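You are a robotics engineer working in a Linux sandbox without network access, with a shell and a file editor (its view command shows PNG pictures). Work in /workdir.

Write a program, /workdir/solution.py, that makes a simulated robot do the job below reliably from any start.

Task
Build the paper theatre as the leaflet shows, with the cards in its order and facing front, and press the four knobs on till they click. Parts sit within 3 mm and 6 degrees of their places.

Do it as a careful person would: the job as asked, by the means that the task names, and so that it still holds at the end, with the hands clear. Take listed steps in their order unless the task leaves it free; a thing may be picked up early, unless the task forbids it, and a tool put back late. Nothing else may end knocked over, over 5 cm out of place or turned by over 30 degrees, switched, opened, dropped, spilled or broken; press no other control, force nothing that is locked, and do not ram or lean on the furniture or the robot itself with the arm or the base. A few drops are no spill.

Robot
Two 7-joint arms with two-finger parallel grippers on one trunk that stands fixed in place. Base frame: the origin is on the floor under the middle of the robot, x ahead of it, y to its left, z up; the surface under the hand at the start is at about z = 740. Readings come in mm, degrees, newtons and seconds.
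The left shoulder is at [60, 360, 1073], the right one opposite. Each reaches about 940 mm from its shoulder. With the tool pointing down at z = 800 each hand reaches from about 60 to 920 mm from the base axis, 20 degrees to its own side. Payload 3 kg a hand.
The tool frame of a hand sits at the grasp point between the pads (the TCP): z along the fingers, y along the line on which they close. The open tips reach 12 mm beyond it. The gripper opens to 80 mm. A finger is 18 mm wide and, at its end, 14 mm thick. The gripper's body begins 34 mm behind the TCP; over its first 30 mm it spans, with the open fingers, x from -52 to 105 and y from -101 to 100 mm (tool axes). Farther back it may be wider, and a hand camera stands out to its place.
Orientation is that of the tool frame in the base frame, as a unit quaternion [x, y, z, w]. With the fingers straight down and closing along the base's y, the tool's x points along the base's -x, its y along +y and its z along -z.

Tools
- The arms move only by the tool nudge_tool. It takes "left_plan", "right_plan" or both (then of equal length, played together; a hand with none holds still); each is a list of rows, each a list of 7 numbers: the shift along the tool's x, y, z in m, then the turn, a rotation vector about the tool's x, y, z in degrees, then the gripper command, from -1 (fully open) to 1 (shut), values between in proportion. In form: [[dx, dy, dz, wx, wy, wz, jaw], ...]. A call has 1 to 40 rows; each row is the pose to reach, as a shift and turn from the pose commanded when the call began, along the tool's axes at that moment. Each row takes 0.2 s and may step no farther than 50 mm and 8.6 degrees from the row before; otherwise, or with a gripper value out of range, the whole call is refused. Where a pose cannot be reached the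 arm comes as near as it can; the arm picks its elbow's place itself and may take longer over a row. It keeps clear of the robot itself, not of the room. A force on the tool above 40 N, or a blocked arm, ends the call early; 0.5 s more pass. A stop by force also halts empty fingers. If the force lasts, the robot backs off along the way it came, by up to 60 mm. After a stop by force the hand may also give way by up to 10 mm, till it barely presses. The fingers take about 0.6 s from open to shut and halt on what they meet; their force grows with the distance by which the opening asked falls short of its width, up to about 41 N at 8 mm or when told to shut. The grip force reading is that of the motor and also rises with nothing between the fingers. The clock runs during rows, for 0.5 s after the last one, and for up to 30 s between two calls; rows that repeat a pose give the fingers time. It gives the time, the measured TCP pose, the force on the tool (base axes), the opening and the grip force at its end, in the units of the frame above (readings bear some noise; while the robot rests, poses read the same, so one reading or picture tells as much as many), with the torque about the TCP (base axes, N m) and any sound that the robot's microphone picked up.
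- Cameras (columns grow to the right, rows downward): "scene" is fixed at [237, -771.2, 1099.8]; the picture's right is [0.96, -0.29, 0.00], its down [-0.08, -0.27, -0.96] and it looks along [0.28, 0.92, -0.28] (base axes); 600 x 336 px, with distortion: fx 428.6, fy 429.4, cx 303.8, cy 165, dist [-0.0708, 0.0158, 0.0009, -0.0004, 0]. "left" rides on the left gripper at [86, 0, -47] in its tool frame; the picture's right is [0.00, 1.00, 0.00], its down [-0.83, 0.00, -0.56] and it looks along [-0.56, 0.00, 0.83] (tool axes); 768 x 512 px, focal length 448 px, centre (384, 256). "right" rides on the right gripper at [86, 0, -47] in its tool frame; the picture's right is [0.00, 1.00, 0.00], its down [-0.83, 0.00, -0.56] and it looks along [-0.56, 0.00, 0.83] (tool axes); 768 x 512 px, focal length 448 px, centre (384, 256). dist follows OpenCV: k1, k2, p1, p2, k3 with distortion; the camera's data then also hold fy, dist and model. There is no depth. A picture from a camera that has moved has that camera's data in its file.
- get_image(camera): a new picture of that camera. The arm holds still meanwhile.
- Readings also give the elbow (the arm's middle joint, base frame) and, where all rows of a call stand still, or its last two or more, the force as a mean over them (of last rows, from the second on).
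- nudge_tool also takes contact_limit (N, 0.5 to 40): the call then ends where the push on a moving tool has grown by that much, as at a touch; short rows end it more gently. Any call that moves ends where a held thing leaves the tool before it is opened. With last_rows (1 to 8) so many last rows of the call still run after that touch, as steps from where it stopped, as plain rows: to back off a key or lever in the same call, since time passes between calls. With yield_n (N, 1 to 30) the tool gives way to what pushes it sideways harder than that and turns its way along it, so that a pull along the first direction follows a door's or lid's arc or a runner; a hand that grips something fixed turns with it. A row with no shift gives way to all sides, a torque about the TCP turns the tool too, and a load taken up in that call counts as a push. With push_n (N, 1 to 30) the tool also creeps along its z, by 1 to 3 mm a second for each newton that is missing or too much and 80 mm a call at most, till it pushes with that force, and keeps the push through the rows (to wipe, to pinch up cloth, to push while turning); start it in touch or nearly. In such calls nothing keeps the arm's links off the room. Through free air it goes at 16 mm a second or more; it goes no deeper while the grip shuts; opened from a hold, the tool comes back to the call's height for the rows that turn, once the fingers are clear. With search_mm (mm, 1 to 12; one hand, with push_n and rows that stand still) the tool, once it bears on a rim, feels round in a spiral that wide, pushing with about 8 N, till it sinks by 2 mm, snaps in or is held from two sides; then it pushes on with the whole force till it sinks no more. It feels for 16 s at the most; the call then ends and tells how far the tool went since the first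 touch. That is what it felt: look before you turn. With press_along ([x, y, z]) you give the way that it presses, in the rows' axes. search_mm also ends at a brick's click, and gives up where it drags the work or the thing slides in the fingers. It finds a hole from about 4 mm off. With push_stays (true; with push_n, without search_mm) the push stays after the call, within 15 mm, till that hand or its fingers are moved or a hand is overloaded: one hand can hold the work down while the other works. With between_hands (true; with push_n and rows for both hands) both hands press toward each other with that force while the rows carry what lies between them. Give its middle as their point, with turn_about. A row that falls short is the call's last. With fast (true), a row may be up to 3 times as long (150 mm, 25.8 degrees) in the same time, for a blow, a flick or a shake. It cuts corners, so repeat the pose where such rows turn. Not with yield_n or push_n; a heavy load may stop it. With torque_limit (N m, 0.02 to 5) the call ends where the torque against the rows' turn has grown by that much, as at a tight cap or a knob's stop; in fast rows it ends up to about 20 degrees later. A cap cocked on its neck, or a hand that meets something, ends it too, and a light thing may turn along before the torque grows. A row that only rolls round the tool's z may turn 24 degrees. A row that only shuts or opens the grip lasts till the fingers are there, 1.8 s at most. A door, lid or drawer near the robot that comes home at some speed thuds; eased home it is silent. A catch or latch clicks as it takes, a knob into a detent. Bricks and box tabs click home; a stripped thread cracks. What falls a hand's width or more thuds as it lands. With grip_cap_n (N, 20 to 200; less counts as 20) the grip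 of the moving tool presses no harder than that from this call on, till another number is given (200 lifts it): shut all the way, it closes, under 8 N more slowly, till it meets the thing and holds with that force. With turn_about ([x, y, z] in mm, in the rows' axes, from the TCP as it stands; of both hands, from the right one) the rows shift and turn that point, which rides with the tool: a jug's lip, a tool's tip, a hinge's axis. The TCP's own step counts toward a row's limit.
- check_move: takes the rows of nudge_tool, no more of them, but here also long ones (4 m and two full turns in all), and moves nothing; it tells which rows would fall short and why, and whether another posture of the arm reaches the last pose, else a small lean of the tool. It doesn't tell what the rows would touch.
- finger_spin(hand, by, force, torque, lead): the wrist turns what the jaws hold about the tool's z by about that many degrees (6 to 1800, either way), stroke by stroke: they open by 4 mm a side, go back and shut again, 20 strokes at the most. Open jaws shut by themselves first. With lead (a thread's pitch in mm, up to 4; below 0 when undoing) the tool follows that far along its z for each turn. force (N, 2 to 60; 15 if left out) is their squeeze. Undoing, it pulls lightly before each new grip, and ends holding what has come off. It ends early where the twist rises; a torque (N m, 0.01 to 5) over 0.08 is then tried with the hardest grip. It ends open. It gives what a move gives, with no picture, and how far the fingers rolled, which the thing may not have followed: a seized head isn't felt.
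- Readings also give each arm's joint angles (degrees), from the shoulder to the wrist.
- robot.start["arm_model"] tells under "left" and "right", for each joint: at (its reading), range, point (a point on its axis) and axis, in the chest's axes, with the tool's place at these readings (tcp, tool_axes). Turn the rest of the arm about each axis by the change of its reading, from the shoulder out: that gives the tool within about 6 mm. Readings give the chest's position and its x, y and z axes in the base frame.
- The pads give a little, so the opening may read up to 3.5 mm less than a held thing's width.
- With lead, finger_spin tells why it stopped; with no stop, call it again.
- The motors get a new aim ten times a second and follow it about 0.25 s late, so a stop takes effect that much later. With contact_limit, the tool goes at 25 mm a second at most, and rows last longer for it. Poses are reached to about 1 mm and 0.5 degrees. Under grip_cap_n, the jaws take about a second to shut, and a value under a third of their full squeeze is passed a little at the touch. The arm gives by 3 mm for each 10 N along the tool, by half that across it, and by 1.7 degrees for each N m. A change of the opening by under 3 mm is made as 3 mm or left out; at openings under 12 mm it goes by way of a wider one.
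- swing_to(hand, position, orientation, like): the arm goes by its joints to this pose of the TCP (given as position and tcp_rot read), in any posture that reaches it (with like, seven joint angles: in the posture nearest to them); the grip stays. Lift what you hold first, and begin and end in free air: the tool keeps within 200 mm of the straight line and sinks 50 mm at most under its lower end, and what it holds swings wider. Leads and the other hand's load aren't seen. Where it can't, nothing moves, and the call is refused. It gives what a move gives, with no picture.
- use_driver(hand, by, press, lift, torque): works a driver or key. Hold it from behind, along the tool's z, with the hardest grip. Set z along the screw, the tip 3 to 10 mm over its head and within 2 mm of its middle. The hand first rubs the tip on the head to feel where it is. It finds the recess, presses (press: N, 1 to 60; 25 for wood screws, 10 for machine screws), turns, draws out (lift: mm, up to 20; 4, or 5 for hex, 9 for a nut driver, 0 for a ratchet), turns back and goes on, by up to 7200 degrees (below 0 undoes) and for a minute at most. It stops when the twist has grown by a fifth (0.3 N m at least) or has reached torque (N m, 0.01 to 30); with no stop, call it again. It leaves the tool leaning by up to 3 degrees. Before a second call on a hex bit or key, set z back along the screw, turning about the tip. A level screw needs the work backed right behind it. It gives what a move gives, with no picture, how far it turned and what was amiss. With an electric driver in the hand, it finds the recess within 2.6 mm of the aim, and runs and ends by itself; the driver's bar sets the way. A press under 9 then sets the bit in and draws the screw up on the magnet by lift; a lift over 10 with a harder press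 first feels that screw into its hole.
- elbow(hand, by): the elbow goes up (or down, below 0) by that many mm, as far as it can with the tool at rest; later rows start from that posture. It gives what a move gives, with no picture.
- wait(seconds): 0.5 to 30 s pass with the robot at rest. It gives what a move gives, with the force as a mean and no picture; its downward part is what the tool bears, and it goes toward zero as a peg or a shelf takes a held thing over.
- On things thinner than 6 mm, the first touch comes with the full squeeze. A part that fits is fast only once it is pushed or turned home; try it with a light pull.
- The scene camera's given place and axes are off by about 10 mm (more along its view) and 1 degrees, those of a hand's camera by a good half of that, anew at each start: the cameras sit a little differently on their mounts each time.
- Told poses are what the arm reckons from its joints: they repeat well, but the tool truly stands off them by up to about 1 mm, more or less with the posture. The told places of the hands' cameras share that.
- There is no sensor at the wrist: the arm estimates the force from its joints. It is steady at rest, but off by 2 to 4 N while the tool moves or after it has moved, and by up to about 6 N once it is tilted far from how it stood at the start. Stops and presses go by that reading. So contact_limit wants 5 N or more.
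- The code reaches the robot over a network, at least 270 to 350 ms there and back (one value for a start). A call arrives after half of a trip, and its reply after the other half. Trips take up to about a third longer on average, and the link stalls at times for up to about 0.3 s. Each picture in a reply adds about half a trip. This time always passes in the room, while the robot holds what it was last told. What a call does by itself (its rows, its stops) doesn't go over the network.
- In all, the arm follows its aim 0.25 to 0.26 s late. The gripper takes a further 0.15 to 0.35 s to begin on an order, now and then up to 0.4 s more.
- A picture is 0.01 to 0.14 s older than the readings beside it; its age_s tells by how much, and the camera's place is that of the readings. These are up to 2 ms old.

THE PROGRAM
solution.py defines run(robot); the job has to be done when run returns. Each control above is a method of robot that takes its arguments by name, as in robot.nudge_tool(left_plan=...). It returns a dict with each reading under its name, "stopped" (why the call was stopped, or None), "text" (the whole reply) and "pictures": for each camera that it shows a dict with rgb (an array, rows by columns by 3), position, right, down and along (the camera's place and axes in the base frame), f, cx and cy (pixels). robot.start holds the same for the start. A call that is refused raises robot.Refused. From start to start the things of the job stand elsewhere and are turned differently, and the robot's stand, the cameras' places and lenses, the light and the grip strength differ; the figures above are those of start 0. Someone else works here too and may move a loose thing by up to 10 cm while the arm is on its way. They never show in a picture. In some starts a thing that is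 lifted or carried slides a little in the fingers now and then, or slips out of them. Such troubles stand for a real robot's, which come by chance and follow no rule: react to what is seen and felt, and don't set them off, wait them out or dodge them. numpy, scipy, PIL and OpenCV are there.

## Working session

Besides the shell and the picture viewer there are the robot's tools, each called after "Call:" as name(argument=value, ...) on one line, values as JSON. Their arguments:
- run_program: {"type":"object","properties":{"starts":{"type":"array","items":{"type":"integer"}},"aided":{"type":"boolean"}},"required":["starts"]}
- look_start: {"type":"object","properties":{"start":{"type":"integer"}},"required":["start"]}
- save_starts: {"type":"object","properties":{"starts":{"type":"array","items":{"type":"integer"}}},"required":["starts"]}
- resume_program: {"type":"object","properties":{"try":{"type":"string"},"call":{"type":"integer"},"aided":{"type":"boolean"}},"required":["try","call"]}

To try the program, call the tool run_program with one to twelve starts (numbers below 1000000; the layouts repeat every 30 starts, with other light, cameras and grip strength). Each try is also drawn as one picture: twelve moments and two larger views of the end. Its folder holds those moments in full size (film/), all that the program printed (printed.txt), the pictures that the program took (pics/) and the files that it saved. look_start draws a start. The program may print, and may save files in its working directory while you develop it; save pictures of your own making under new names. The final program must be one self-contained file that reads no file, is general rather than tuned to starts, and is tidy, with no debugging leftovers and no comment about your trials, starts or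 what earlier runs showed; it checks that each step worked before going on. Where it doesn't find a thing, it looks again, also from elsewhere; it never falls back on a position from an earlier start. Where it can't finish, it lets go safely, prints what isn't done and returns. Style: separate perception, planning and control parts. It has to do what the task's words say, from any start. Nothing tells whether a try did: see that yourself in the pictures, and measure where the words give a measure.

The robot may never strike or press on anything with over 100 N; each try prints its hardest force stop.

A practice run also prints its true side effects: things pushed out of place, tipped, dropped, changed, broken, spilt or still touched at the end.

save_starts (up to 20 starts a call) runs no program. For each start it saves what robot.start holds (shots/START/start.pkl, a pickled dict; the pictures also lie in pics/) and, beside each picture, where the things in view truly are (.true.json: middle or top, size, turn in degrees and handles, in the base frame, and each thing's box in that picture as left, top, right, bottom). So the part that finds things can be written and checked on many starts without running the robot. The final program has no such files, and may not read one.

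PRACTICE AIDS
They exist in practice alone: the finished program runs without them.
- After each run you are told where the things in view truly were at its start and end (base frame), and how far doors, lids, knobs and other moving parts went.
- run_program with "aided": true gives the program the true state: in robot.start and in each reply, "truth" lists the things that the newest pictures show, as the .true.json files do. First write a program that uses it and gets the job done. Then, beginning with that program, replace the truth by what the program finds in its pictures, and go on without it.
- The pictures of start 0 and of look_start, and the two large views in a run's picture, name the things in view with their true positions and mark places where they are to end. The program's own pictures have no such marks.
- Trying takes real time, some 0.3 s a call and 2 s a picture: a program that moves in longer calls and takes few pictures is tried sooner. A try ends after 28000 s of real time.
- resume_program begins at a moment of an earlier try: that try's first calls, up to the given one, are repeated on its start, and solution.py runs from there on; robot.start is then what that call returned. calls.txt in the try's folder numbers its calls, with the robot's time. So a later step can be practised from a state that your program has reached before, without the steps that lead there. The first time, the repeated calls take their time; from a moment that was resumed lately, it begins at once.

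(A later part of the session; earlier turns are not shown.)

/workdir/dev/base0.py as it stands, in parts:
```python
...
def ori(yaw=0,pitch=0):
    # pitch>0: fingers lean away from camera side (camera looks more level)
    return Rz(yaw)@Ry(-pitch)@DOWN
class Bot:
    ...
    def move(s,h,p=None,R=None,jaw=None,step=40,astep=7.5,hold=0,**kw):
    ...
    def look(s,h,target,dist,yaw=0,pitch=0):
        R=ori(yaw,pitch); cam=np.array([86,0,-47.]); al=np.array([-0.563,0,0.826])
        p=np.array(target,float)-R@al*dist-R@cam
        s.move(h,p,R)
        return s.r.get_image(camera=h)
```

Call:
run_program(starts=[0], aided=true)

```text
start 0: the program ran to its end; ended at 18 s after 15 calls; force stops 0; side effects: none; picture: runs/004_start0/film.png
truly, at the start (base frame, mm): theatre stage middle [593.0, 35.0, 809.0], turned 140.0 degrees; side wall middle [638.0, -155.0, 801.0], turned -91.0 degrees; side wall middle [636.0, -225.0, 801.0], turned 89.0 degrees; sky card middle [699.0, 252.0, 795.0], turned -93.0 degrees; cloud card middle [493.0, 262.0, 795.0], turned -93.0 degrees; mountain card middle [617.0, 256.0, 795.0], turned -93.0 degrees; hill card middle [450.0, 265.0, 795.0], turned -93.0 degrees; lake card middle [576.0, 258.0, 795.0], turned -93.0 degrees; meadow card middle [657.0, 254.0, 795.0], turned -93.0 degrees; curtain card middle [535.0, 260.0, 795.0], turned -93.0 degrees; theatre roof middle [469.0, -206.0, 760.0], turned -75.0 degrees; tree figure middle [383.0, 8.0, 771.0], turned -104.0 degrees; house figure middle [411.0, 114.0, 767.0], turned -104.0 degrees; boat figure middle [397.0, 61.0, 769.0], turned -104.0 degrees; roof knob middle [348.0, -110.0, 759.0], turned -96.0 degrees; roof knob middle [343.0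, -155.0, 759.0], turned -96.0 degrees
truly, at the end (base frame, mm): theatre stage middle [593.0, 35.0, 809.0], turned 140.0 degrees; side wall middle [638.0, -155.0, 801.0], turned -91.0 degrees; side wall middle [636.0, -225.0, 801.0], turned 89.0 degrees; sky card middle [699.0, 252.0, 795.0], turned -93.0 degrees; cloud card middle [493.0, 262.0, 795.0], turned -93.0 degrees; mountain card middle [617.0, 256.0, 795.0], turned -93.0 degrees; hill card middle [450.0, 265.0, 795.0], turned -93.0 degrees; lake card middle [576.0, 258.0, 795.0], turned -93.0 degrees; meadow card middle [657.0, 254.0, 795.0], turned -93.0 degrees; curtain card middle [535.0, 260.0, 795.0], turned -93.0 degrees; theatre roof middle [469.0, -206.0, 760.0], turned -75.0 degrees; tree figure middle [383.0, 8.0, 771.0], turned -104.0 degrees; house figure middle [411.0, 114.0, 767.0], turned -104.0 degrees; boat figure middle [397.0, 61.0, 769.0], turned -104.0 degrees; roof knob middle [348.0, -110.0, 759.0], turned -96.0 degrees; roof knob middle [343.0, -155.0, 759.0], turned -96.0 degrees
]
left_width: 80.0
left_grip_force: 0.1
left_joint angles: [-5.8, -27.4, -2.7, 145.0, -1.3, 62.3, -7.6]
left_elbow: [-12.0, 357.0, 1390.9]
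right_position: [516.3, -168.0, 1083.7]
right_tcp_rot: [0.0, 1.0, 0.0, 0.001]
right_contact_force: [-0.2, -0.3, 0.1]
right_ft_torque: [0.04, 0.04, -0.05]
right_width: 80.0
right_grip_force: 0.0
right_joint angles: [17.0, -9.5, 5.6, 127.5, 1.0, 61.9, 22.0]
right_elbow: [84.8, -344.3, 1398.0]
left joints allow a turn about the tool's z of: [250.0, -180.0]
chest position: [-0.1, -0.2, 1073.1]
chest axes: [[1.0, 0.0002, 0.0], [-0.0002, 1.0, 0.0], [0.0, 0.0, 1.0]]
dict_keys(['stopped', 'text', 'time_s', 'left_position', 'left_tcp_rot', 'left_contact_force', 'left_ft_torque', 'left_width', 'left_grip_force', 'left_joint angles', 'left_elbow', 'right_position', 'right_tcp_rot', 'right_contact_force', 'right_ft_torque', 'right_width', 'right_grip_force', 'right_joint angles', 'right_elbow', "left joints allow a turn about the tool's z of", 'chest position', 'chest axes', 'truth', 'pictures'])
right move [ 606.    30.  1110.4] err [-0.14 -0.1  -0.17] ang [ 0.13  0.08 -0.09] F [0.3, 1.6, 0.2] T [-0.1, -0.04, -0.02] w 80.0 0.1 q [25.4, 12.3, 13.6, 101.9, -19.2, 51.7, 48.5] stop None t 3.9 []
taken
dict_keys(['stopped', 'text', 'taken', 'truth', 'pictures'])
right move [ 780.2  -90.  1059.5] err [1.17 0.4  1.12] ang [ 0.13 -0.04 -0.09] F [-0.2, -0.8, -0.4] T [-0.02, -0.05, -0.05] w 80.0 0.0 q [15.0, 31.7, 8.8, 81.1, -15.7, 49.7, 30.1] stop None t 6.5 []
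right move [ 780.2   30.  1059.5] err [-1.53 -0.1  -1.18] ang [-0.13  0.08  0.09] F [0.1, 0.3, 0.3] T [-0.09, -0.01, -0.1] w 80.0 0.1 q [25.5, 44.7, 8.2, 59.4, -18.4, 60.1, 37.3] stop None t 8.9 []
right move [ 780.2  150.  1059.5] err [ -1.63 -63.    -0.98] ang [-0.04 -0.04  0.23] F [0.4, -0.4, 0.9] T [0.04, 0.13, 0.09] w 80.0 0.1 q [32.4, 62.9, 6.6, 26.8, -17.7, 74.1, 36.8] stop None t 10.9 []
right move [752.9 150.  976.4] err [ 24.21 -62.7   79.52] ang [  0.1  -14.58   0.23] F [1.1, -0.2, 2.0] T [0.01, 0.11, -0.09] w 80.0 0.2 q [33.1, 61.2, 3.6, 30.1, -14.6, 72.7, 36.6] stop None t 12.5 []
right move [752.9  30.  976.4] err [ 0.41 -0.1   1.32] ang [ 0.12 -0.04 -0.11] F [-0.5, 1.5, -0.5] T [-0.14, -0.05, -0.12] w 80.0 0.1 q [25.9, 52.1, 7.5, 54.0, -9.0, 69.9, 33.2] stop None t 14.7 []
right move [752.9 -90.  976.4] err [-0.19  1.3  -0.88] ang [-0.22 -0.04 -0.12] F [-0.8, -1.0, -0.6] T [0.06, -0.11, -0.03] w 80.0 0.0 q [16.6, 38.1, 7.0, 78.5, -7.4, 59.1, 25.6] stop None t 17.4 []
```

```bash
cd /workdir; ls -R runs/004_start0; cat runs/004_start0/calls.txt; head -c 6000 runs/004_start0/printed.txt | tail -c 3000; cat runs/004_start0/pics/*3*right.json
```

```text
runs/004_start0:
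calls.txt
film
film.png
pics
printed.txt
solution.py

runs/004_start0/film:
00_0s.png
01_0s.png
02_6s.png
03_6s.png
04_6s.png
05_13s.png
06_13s.png
07_18s.png
08_18s.png
09_18s.png
10_18s.png
11_18s.png

runs/004_start0/pics:
000_left.json
000_left.png
000_right.json
000_right.png
000_scene.json
000_scene.png
003_right.json
003_right.png
006_right.json
006_right.png
008_right.json
008_right.png
010_right.json
010_right.png
013_right.json
013_right.png
015_right.json
015_right.png
017_right.json
017_right.png
1 1.7 s nudge_tool
2 3.9 s nudge_tool
3 4.2 s get_image
4 6.5 s nudge_tool
5 6.9 s get_image
6 8.9 s nudge_tool
7 9.2 s get_image
8 10.9 s nudge_tool
9 11.2 s get_image
10 12.5 s nudge_tool
11 12.9 s get_image
12 14.7 s nudge_tool
13 15.0 s get_image
14 17.4 s nudge_tool
15 17.8 s get_image
ob', 'centre': [343.0, -155.0, 759.0], 'size': [17.0, 17.0, 18.0], 'yaw': -96.0, 'tilt': 0, 'foot_top_z': [750.0, 768.0]}]
['Refused', 'start']
left move [ 450.  420. 1080.] err [-0.3  0.  -0.4] ang [-0.11  0.    0.  ] F [-0.4, -1.0, 0.1] T [-0.07, 0.02, -0.08] w 80.0 0.1 q [-5.8, -27.4, -2.7, 145.0, -1.3, 62.3, -7.6] stop None t 1.7 []
time_s: 1.7
left_position: [449.7, 420.0, 1079.6]
left_tcp_rot: [0.0, 1.0, -0.001, 0.0]
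left_contact_force: [-0.4, -1.0, 0.1]
left_ft_torque: [-0.07, 0.02, -0.08]
left_width: 80.0
left_grip_force: 0.1
left_joint angles: [-5.8, -27.4, -2.7, 145.0, -1.3, 62.3, -7.6]
left_elbow: [-12.0, 357.0, 1390.9]
right_position: [516.3, -168.0, 1083.7]
right_tcp_rot: [0.0, 1.0, 0.0, 0.001]
right_contact_force: [-0.2, -0.3, 0.1]
right_ft_torque: [0.04, 0.04, -0.05]
right_width: 80.0
right_grip_force: 0.0
right_joint angles: [17.0, -9.5, 5.6, 127.5, 1.0, 61.9, 22.0]
right_elbow: [84.8, -344.3, 1398.0]
left joints allow a turn about the tool's z of: [250.0, -180.0]
chest position: [-0.1, -0.2, 1073.1]
chest axes: [[1.0, 0.0002, 0.0], [-0.0002, 1.0, 0.0], [0.0, 0.0, 1.0]]
dict_keys(['stopped', 'text', 'time_s', 'left_position', 'left_tcp_rot', 'left_contact_force', 'left_ft_torque', 'left_width', 'left_grip_force', 'left_joint angles', 'left_elbow', 'right_position', 'right_tcp_rot', 'right_contact_force', 'right_ft_torque', 'right_width', 'right_grip_force', 'right_joint angles', 'right_elbow', "left joints allow a turn about the tool's z of", 'chest position', 'chest axes', 'truth', 'pictures'])
right move [ 606.    30.  1110.4] err [-0.14 -0.1  -0.17] ang [ 0.13  0.08 -0.09] F [0.3, 1.6, 0.2] T [-0.1, -0.04, -0.02] w 80.0 0.1 q [25.4, 12.3, 13.6, 101.9, -19.2, 51.7, 48.5] stop None t 3.9 []
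taken
dict_keys(['stopped', 'text', 'taken', 'truth', 'pictures'])
right move [ 780.2  -90.  1059.5] err [1.17 0.4  1.12] ang [ 0.13 -0.04 -0.09] F [-0.2, -0.8, -0.4] T [-0.02, -0.05, -0.05] w 80.0 0.0 q [15.0, 31.7, 8.8, 81.1, -15.7, 49.7, 30.1] stop None t 6.5 []
right move [ 780.2   30.  1059.5] err [-1.53 -0.1  -1.18] ang [-0.13  0.08  0.09] F [0.1, 0.3, 0.3] T [-0.09, -0.01, -0.1] w 80.0 0.1 q [25.5, 44.7, 8.2, 59.4, -18.4, 60.1, 37.3] stop None t 8.9 []
right move [ 780.2  150.  1059.5] err [ -1.63 -63.    -0.98] ang [-0.04 -0.04  0.23] F [0.4, -0.4, 0.9] T [0.04, 0.13, 0.09] w 80.0 0.1 q [32.4, 62.9, 6.6, 26.8, -17.7, 74.1, 36.8] stop None t 10.9 []
right move [752.9 150.  976.4] err [ 24.21 -62.7   79.52] ang [  0.1  -14.58   0.23] F [1.1, -0.2, 2.0] T [0.01, 0.11, -0.09] w 80.0 0.2 q [33.1, 61.2, 3.6, 30.1, -14.6, 72.7, 36.6] stop None t 12.5 []
right move [752.9  30.  976.4] err [ 0.41 -0.1   1.32] ang [ 0.12 -0.04 -0.11] F [-0.5, 1.5, -0.5] T [-0.14, -0.05, -0.12] w 80.0 0.1 q [25.9, 52.1, 7.5, 54.0, -9.0, 69.9, 33.2] stop None t 14.7 []
right move [752.9 -90.  976.4] err [-0.19  1.3  -0.88] ang [-0.22 -0.04 -0.12] F [-0.8, -1.0, -0.6] T [0.06, -0.11, -0.03] w 80.0 0.0 q [16.6, 38.1, 7.0, 78.5, -7.4, 59.1, 25.6] stop None t 17.4 []
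{"position": [508.3, 29.7, 1125.4], "right": [0.0018, 1.0, 0.0039], "down": [0.5856, -0.0042, 0.8106], "along": [0.8106, 0.0008, -0.5856], "f": 447.6, "cx": 384.0, "cy": 256.0, "age_s": 0.049}{"position": [679.7, 86.5, 1071.3], "right": [-0.0043, 1.0, 0.0016], "down": [0.5895, 0.0013, 0.8078], "along": [0.8078, 0.0044, -0.5895], "f": 447.6, "cx": 384.0, "cy": 256.0, "age_s": 0.035}
```

View /workdir/runs/004_start0/film.png

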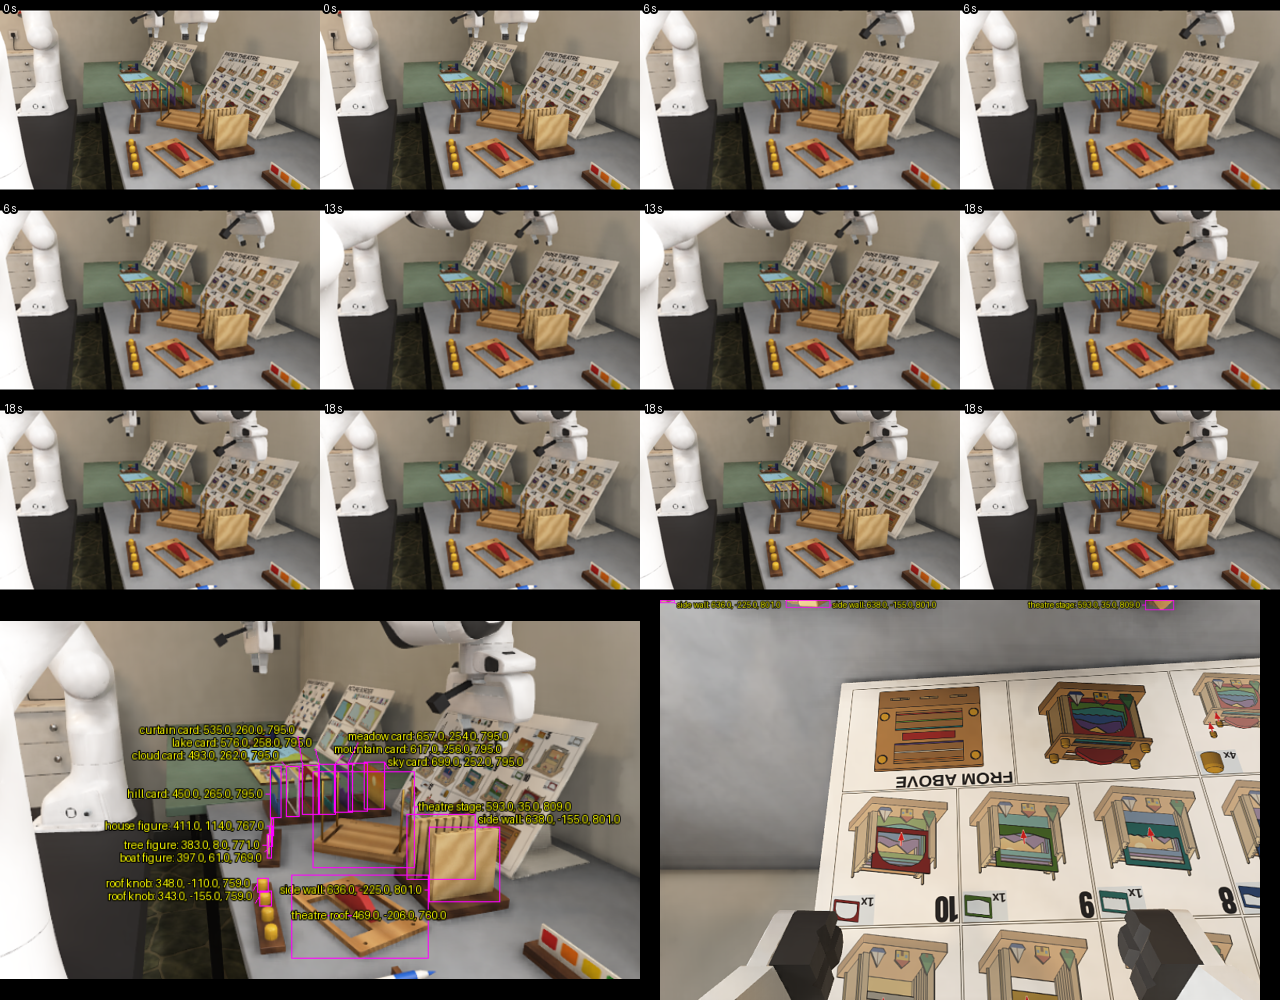

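```bash
cd /workdir; cat > dev/mont.py <<'E'
import sys,cv2,numpy as np
# usage: mont.py out cols scale rot files...
out,cols,scale,rot=sys.argv[1],int(sys.argv[2]),float(sys.argv[3]),int(sys.argv[4])
ims=[]
for f in sys.argv[5:]:
    im=cv2.imread(f)
    if rot: im=cv2.rotate(im,cv2.ROTATE_180)
    im=cv2.resize(im,None,fx=scale,fy=scale,interpolation=cv2.INTER_CUBIC if scale>1 else cv2.INTER_AREA)
    cv2.putText(im,'/'.join(f.split('/')[-3:]).replace('pics/',''),(3,12),0,0.4,(0,0,255),1)
    ims.append(im)
h=max(i.shape[0] for i in ims);w=max(i.shape[1] for i in ims)
rows=(len(ims)+cols-1)//cols
M=np.zeros((rows*h,cols*w,3),np.uint8)
for k,i in enumerate(ims): M[k//cols*h:k//cols*h+i.shape[0],k%cols*w:k%cols*w+i.shape[1]]=i
cv2.imwrite(out,M)
E
python3 dev/mont.py pics/a.jpg 1 2 1 runs/004_start0/pics/003_right.png; python3 dev/mont.py pics/b.jpg 2 1 1 runs/004_start0/pics/0{08,06,15,17}_right.png
```

```text
(no output)
```

View /workdir/pics/a.jpg

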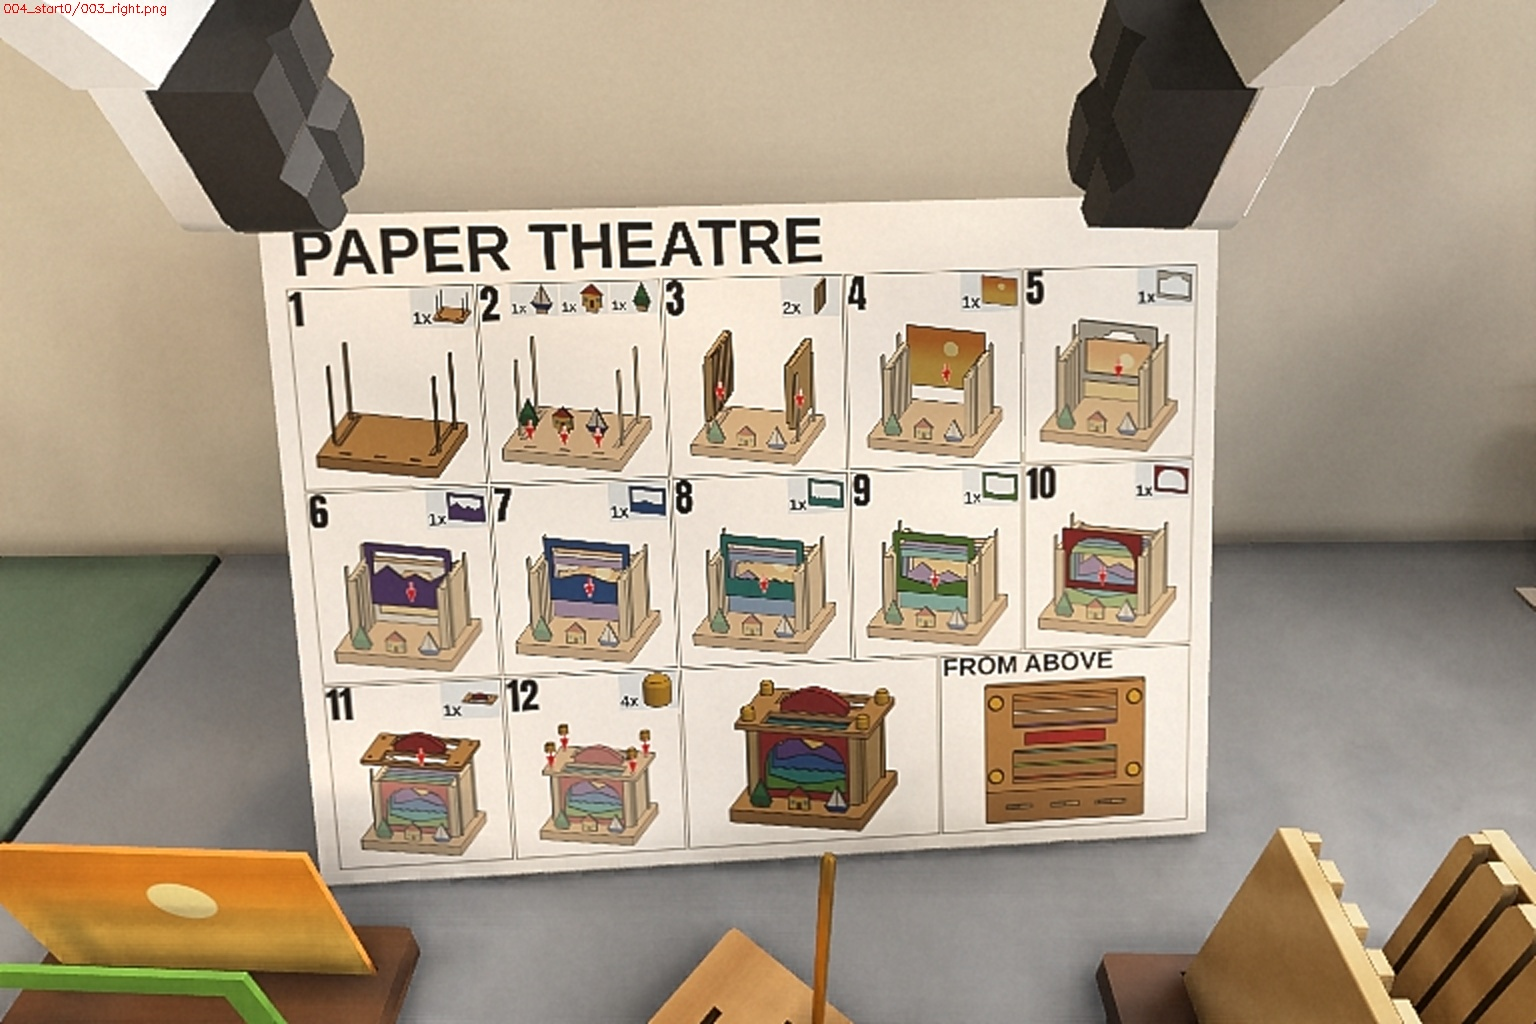

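View /workdir/pics/b.jpg

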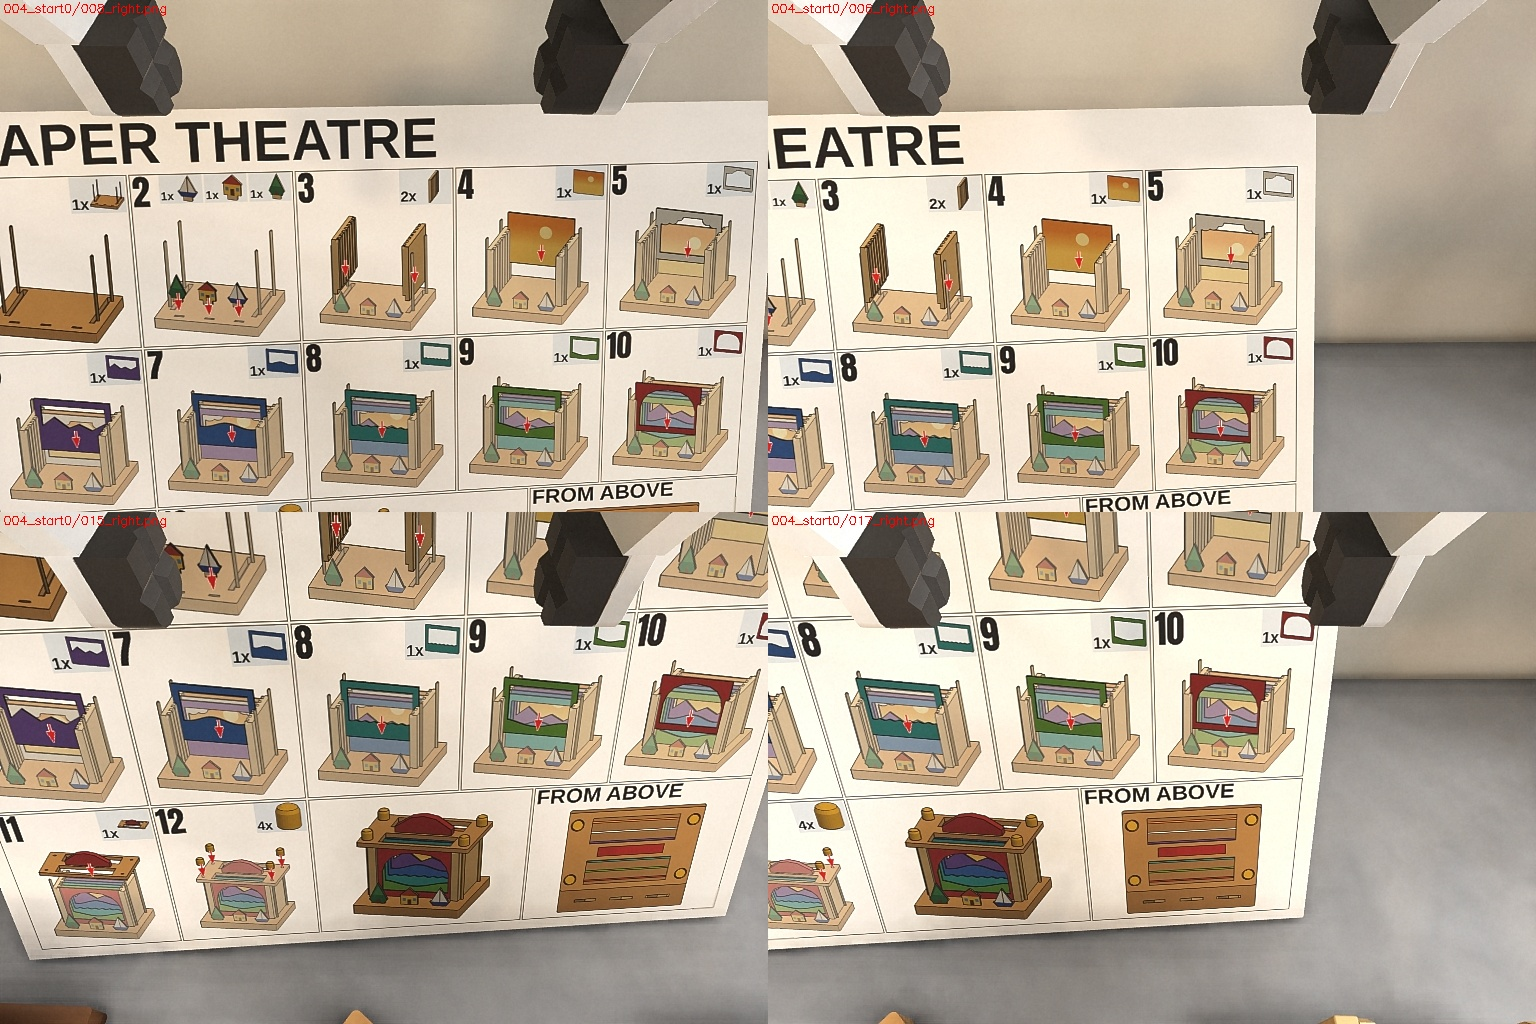

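```bash
cd /workdir; cat dev/base0.py > solution.py; cat >> solution.py <<'E'
def run(robot):
    b=Bot(robot)
    # left: cards, figures
    b.look('left',[570,258,800],300,0,-34)
    b.look('left',[450,265,795],230,0,10)
    b.look('left',[570,258,800],300,-80,-10)
    b.look('left',[397,61,765],170,-14,10)
    b.look('left',[397,61,765],170,-14,-34)
    b.move('left',[450,300,1000],ori(-14,0))
    b.look('left',[593,35,752],300,0,-34)
    b.look('left',[593,35,752],300,-70,-5)
    b.move('left',[450,420,1080],ori(0,0))
    b.look('right',[593,35,752],300,0,-34)
    b.look('right',[593,35,780],300,50,5)
    b.look('right',[637,-190,857],170,0,-34)
    b.look('right',[637,-190,810],230,60,5)
    b.look('right',[637,-190,810],230,0,10)
    b.look('right',[469,-206,750],220,0,-34)
    b.look('right',[469,-206,750],220,15,10)
    b.look('right',[340,-178,760],170,0,-34)
    b.look('right',[340,-178,760],170,0,10)
E
```

```text
(no output)
```

Call:
run_program(starts=[0], aided=true)

```text
start 0: the program ran to its end; ended at 63 s after 34 calls; force stops 1, the hardest at 49 N; side effects: none; picture: runs/005_start0/film.png
truly, at the start (base frame, mm): theatre stage middle [593.0, 35.0, 809.0], turned 140.0 degrees; side wall middle [638.0, -155.0, 801.0], turned -91.0 degrees; side wall middle [636.0, -225.0, 801.0], turned 89.0 degrees; sky card middle [699.0, 252.0, 795.0], turned -93.0 degrees; cloud card middle [493.0, 262.0, 795.0], turned -93.0 degrees; mountain card middle [617.0, 256.0, 795.0], turned -93.0 degrees; hill card middle [450.0, 265.0, 795.0], turned -93.0 degrees; lake card middle [576.0, 258.0, 795.0], turned -93.0 degrees; meadow card middle [657.0, 254.0, 795.0], turned -93.0 degrees; curtain card middle [535.0, 260.0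, 795.0], turned -93.0 degrees; theatre roof middle [469.0, -206.0, 760.0], turned -75.0 degrees; tree figure middle [383.0, 8.0, 771.0], turned -104.0 degrees; house figure middle [411.0, 114.0, 767.0], turned -104.0 degrees; boat figure middle [397.0, 61.0, 769.0], turned -104.0 degrees; roof knob middle [348.0, -110.0, 759.0], turned -96.0 degrees; roof knob middle [343.0, -155.0, 759.0], turned -96.0 degrees
truly, at the end (base frame, mm): theatre stage middle [614.0, 28.0, 809.0], turned 141.0 degrees; side wall middle [638.0, -155.0, 801.0], turned -91.0 degrees; side wall middle [636.0, -225.0, 801.0], turned 89.0 degrees; sky card middle [699.0, 252.0, 795.0], turned -93.0 degrees; cloud card middle [493.0, 262.0, 795.0], turned -93.0 degrees; mountain card middle [617.0, 256.0, 795.0], turned -93.0 degrees; hill card middle [450.0, 265.0, 795.0], turned -93.0 degrees; lake card middle [576.0, 258.0, 795.0], turned -93.0 degrees; meadow card middle [657.0, 254.0, 795.0], turned -93.0 degrees; curtain card middle [535.0, 260.0, 795.0], turned -93.0 degrees; theatre roof middle [469.0, -206.0, 760.0], turned -75.0 degrees; tree figure middle [383.0, 8.0, 771.0], turned -104.0 degrees; house figure middle [411.0, 114.0, 767.0], turned -104.0 degrees; boat figure middle [397.0, 61.0, 769.0], turned -104.0 degrees; roof knob middle [348.0, -110.0, 759.0], turned -96.0 degrees; roof knob middle [343.0, -155.0, 759.0], turned -96.0 degrees
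.01 -0.25] F [-0.8, -0.4, -0.5] T [-0.07, -0.11, 0.0] w 80.0 0.1 q [1.1, -21.1, 7.9, 152.1, 3.9, 48.8, -8.3] stop None t 20.5 []
left move [636.6  35.  964.8] err [0.34 1.4  0.77] ang [ 0.14 -0.28  0.08] F [-1.5, -2.1, 0.8] T [-0.04, -0.07, -0.1] w 80.0 0.1 q [15.9, 51.4, 16.0, 55.9, 3.5, 103.7, 29.4] stop None t 24.0 []
left move [570.7  96.2 959.3] err [-0.84  0.24 -0.36] ang [ 0.11 -0.04  0.13] F [-0.2, -1.6, 0.5] T [0.03, -0.02, 0.04] w 80.0 0.1 q [4.7, 15.2, 24.6, 116.8, -11.9, 53.8, -33.6] stop None t 27.6 []
left move [ 450.  420. 1080.] err [ 2.1 -0.6  0.2] ang [-0.23  0.46 -0.34] F [-1.5, -1.5, -0.9] T [-0.05, -0.17, -0.02] w 80.0 0.1 q [-17.3, -27.0, 8.0, 144.2, 4.2, 63.1, -12.4] stop None t 31.8 []
right move [636.6  35.  964.8] err [-3.56 -5.4   3.27] ang [-0.19 -1.12  0.18] F [0.4, -0.7, -1.3] T [0.2, 0.04, -0.14] w 80.0 0.1 q [25.6, 67.3, 12.0, 26.2, 6.8, 115.1, 34.4] stop None t 35.1 []
right move [528.7 -41.7 972.8] err [-0.97  0.47 -0.11] ang [ 0.25  0.19 -0.24] F [0.3, 0.4, 0.1] T [0.09, 0.11, -0.11] w 80.0 0.0 q [22.2, 8.0, 11.9, 125.5, 0.1, 41.8, -15.8] stop None t 39.4 []
right move [ 681.2 -190.   939.9] err [ 0.71 -0.6  -0.68] ang [0.   0.19 0.  ] F [0.0, 0.2, -2.3] T [0.05, 0.12, -0.02] w 80.0 0.1 q [12.5, 49.9, 0.4, 60.3, 7.1, 103.3, 12.5] stop None t 42.7 []
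right move [ 609.1 -238.3  948.6] err [-0.21 -0.09  0.65] ang [-0.19 -0.54  0.03] F [0.9, -0.2, 0.7] T [-0.01, 0.09, -0.05] w 80.0 0.0 q [4.3, 10.0, 7.6, 126.4, 3.3, 40.0, -50.8] stop None t 46.1 []
right move [ 569.3 -190.   943.3] err [0.26 0.8  0.44] ang [ 0.25  0.36 -0.21] F [-0.1, -0.3, 0.9] T [-0.02, 0.04, 0.05] w 80.0 0.0 q [14.6, 5.3, 4.2, 135.6, -6.7, 30.0, 24.5] stop None t 49.4 []
right move [ 512.9 -206.   882.9] err [ 0.05 -1.    0.64] ang [-0.19 -0.17  0.18] F [1.5, 1.3, -0.1] T [-0.07, 0.19, -0.02] w 80.0 0.0 q [10.4, 22.5, 5.4, 115.6, 6.7, 74.9, 12.1] stop None t 52.0 []
right move [ 410.4 -221.7  876.1] err [-0.39  0.7  -0.4 ] ang [ 0.09 -0.05 -0.12] F [1.0, -1.4, 1.5] T [0.07, 0.15, 0.08] w 80.0 0.1 q [12.7, -6.9, 9.5, 166.7, -0.3, 10.0, 7.6] stop None t 54.8 []
right move [ 384.2 -178.   842.9] err [-0.19  0.2   0.52] ang [-0.12 -0.03  0.4 ] F [-0.3, 0.4, -1.3] T [0.17, 0.01, -0.02] w 80.0 0.1 q [14.6, 12.9, 9.1, 139.3, 12.5, 60.2, 14.4] stop None t 57.8 []
right move [ 314.2 -178.   850.3] err [ 0.28 -0.4  -0.41] ang [ 0.04  0.02 -0.46] F [-0.2, 0.6, 0.7] T [-0.02, -0.02, -0.06] w 80.0 0.1 q [60.9, -9.7, -36.5, 171.9, -55.9, 11.9, 79.3] stop None t 62.0 []
```

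```bash
cd /workdir; head -6 runs/005_start0/printed.txt; ls runs/005_start0/pics/*.png | tr '\n' ' '; cd runs/005_start0/pics; python3 ../../../dev/mont.py /workdir/pics/a.jpg 2 1 1 $(ls 0*_left.png | sed -n 2,5p); python3 ../../../dev/mont.py /workdir/pics/b.jpg 2 1 1 $(ls 0*_left.png | sed -n 6,8p) $(ls 0*_right.png | sed -n 3p);  python3 ../../../dev/mont.py /workdir/pics/c.jpg 2 1 1 $(ls 0*_right.png | sed -n 4,7p); python3 ../../../dev/mont.py /workdir/pics/d.jpg 2 1 1 $(ls 0*_right.png | sed -n '2p;8,10p')
```

```text
left move [ 613.6  258.  1012.8] err [-0.56  0.9   0.07] ang [ 0.03 -0.06  0.11] F [-0.3, -1.1, 1.8] T [-0.06, -0.18, 0.0] w 80.0 0.1 q [2.5, 27.6, 7.4, 86.8, 2.3, 99.2, 9.9] stop None t 2.5 []
left move [382.3 265.  928.3] err [-0.44  0.5   0.14] ang [-0.01  0.02  0.11] F [0.6, -1.1, -0.1] T [0.07, 0.05, -0.08] w 80.0 0.0 q [7.4, -26.8, 12.7, 172.9, 6.0, 24.0, 14.0] stop None t 5.3 []
left move [ 561.9  304.1 1012.1] err [ 1.22 -2.06 -0.04] ang [-0.31 -0.   -0.06] F [-1.6, -1.5, -0.3] T [0.04, -0.22, 0.0] w 80.0 0.0 q [9.9, -1.3, -0.6, 128.8, -11.1, 56.2, -64.4] stop None t 9.7 []
left move [372.   67.2 855.3] err [ 0.12  2.26 -0.91] ang [ 0.42  0.01 -0.03] F [0.8, -1.5, -0.2] T [0.06, 0.13, 0.02] w 80.0 0.1 q [23.8, 4.6, 16.1, 155.5, -27.5, 12.7, 52.1] stop None t 13.9 []
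left move [439.9  50.3 847.9] err [-3.38 -0.11  1.42] ang [-0.72 -1.61 -0.26] F [-1.3, -1.1, 2.0] T [-0.05, -0.21, 0.0] w 80.0 0.0 q [15.2, 27.7, 21.2, 116.2, 2.5, 68.0, 20.8] stop stopped in row 6 (left hand): the force on the tool passed its limit at 49 N (the readings are from after the stop); the commanded pose is now the measured one t 16.7 []
left move [ 450.  300. 1000.] err [ 0.7 -1.2 -0.6] ang [-0.11  0.01 -0.25] F [-0.8, -0.4, -0.5] T [-0.07, -0.11, 0.0] w 80.0 0.1 q [1.1, -21.1, 7.9, 152.1, 3.9, 48.8, -8.3] stop None t 20.5 []
runs/005_start0/pics/000_left.png runs/005_start0/pics/000_right.png runs/005_start0/pics/000_scene.png runs/005_start0/pics/002_left.png runs/005_start0/pics/005_left.png runs/005_start0/pics/007_left.png runs/005_start0/pics/010_left.png runs/005_start0/pics/012_left.png runs/005_start0/pics/016_left.png runs/005_start0/pics/019_left.png runs/005_start0/pics/023_right.png runs/005_start0/pics/025_right.png runs/005_start0/pics/028_right.png runs/005_start0/pics/030_right.png runs/005_start0/pics/033_right.png runs/005_start0/pics/035_right.png runs/005_start0/pics/038_right.png runs/005_start0/pics/040_right.png runs/005_start0/pics/043_right.png 
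```

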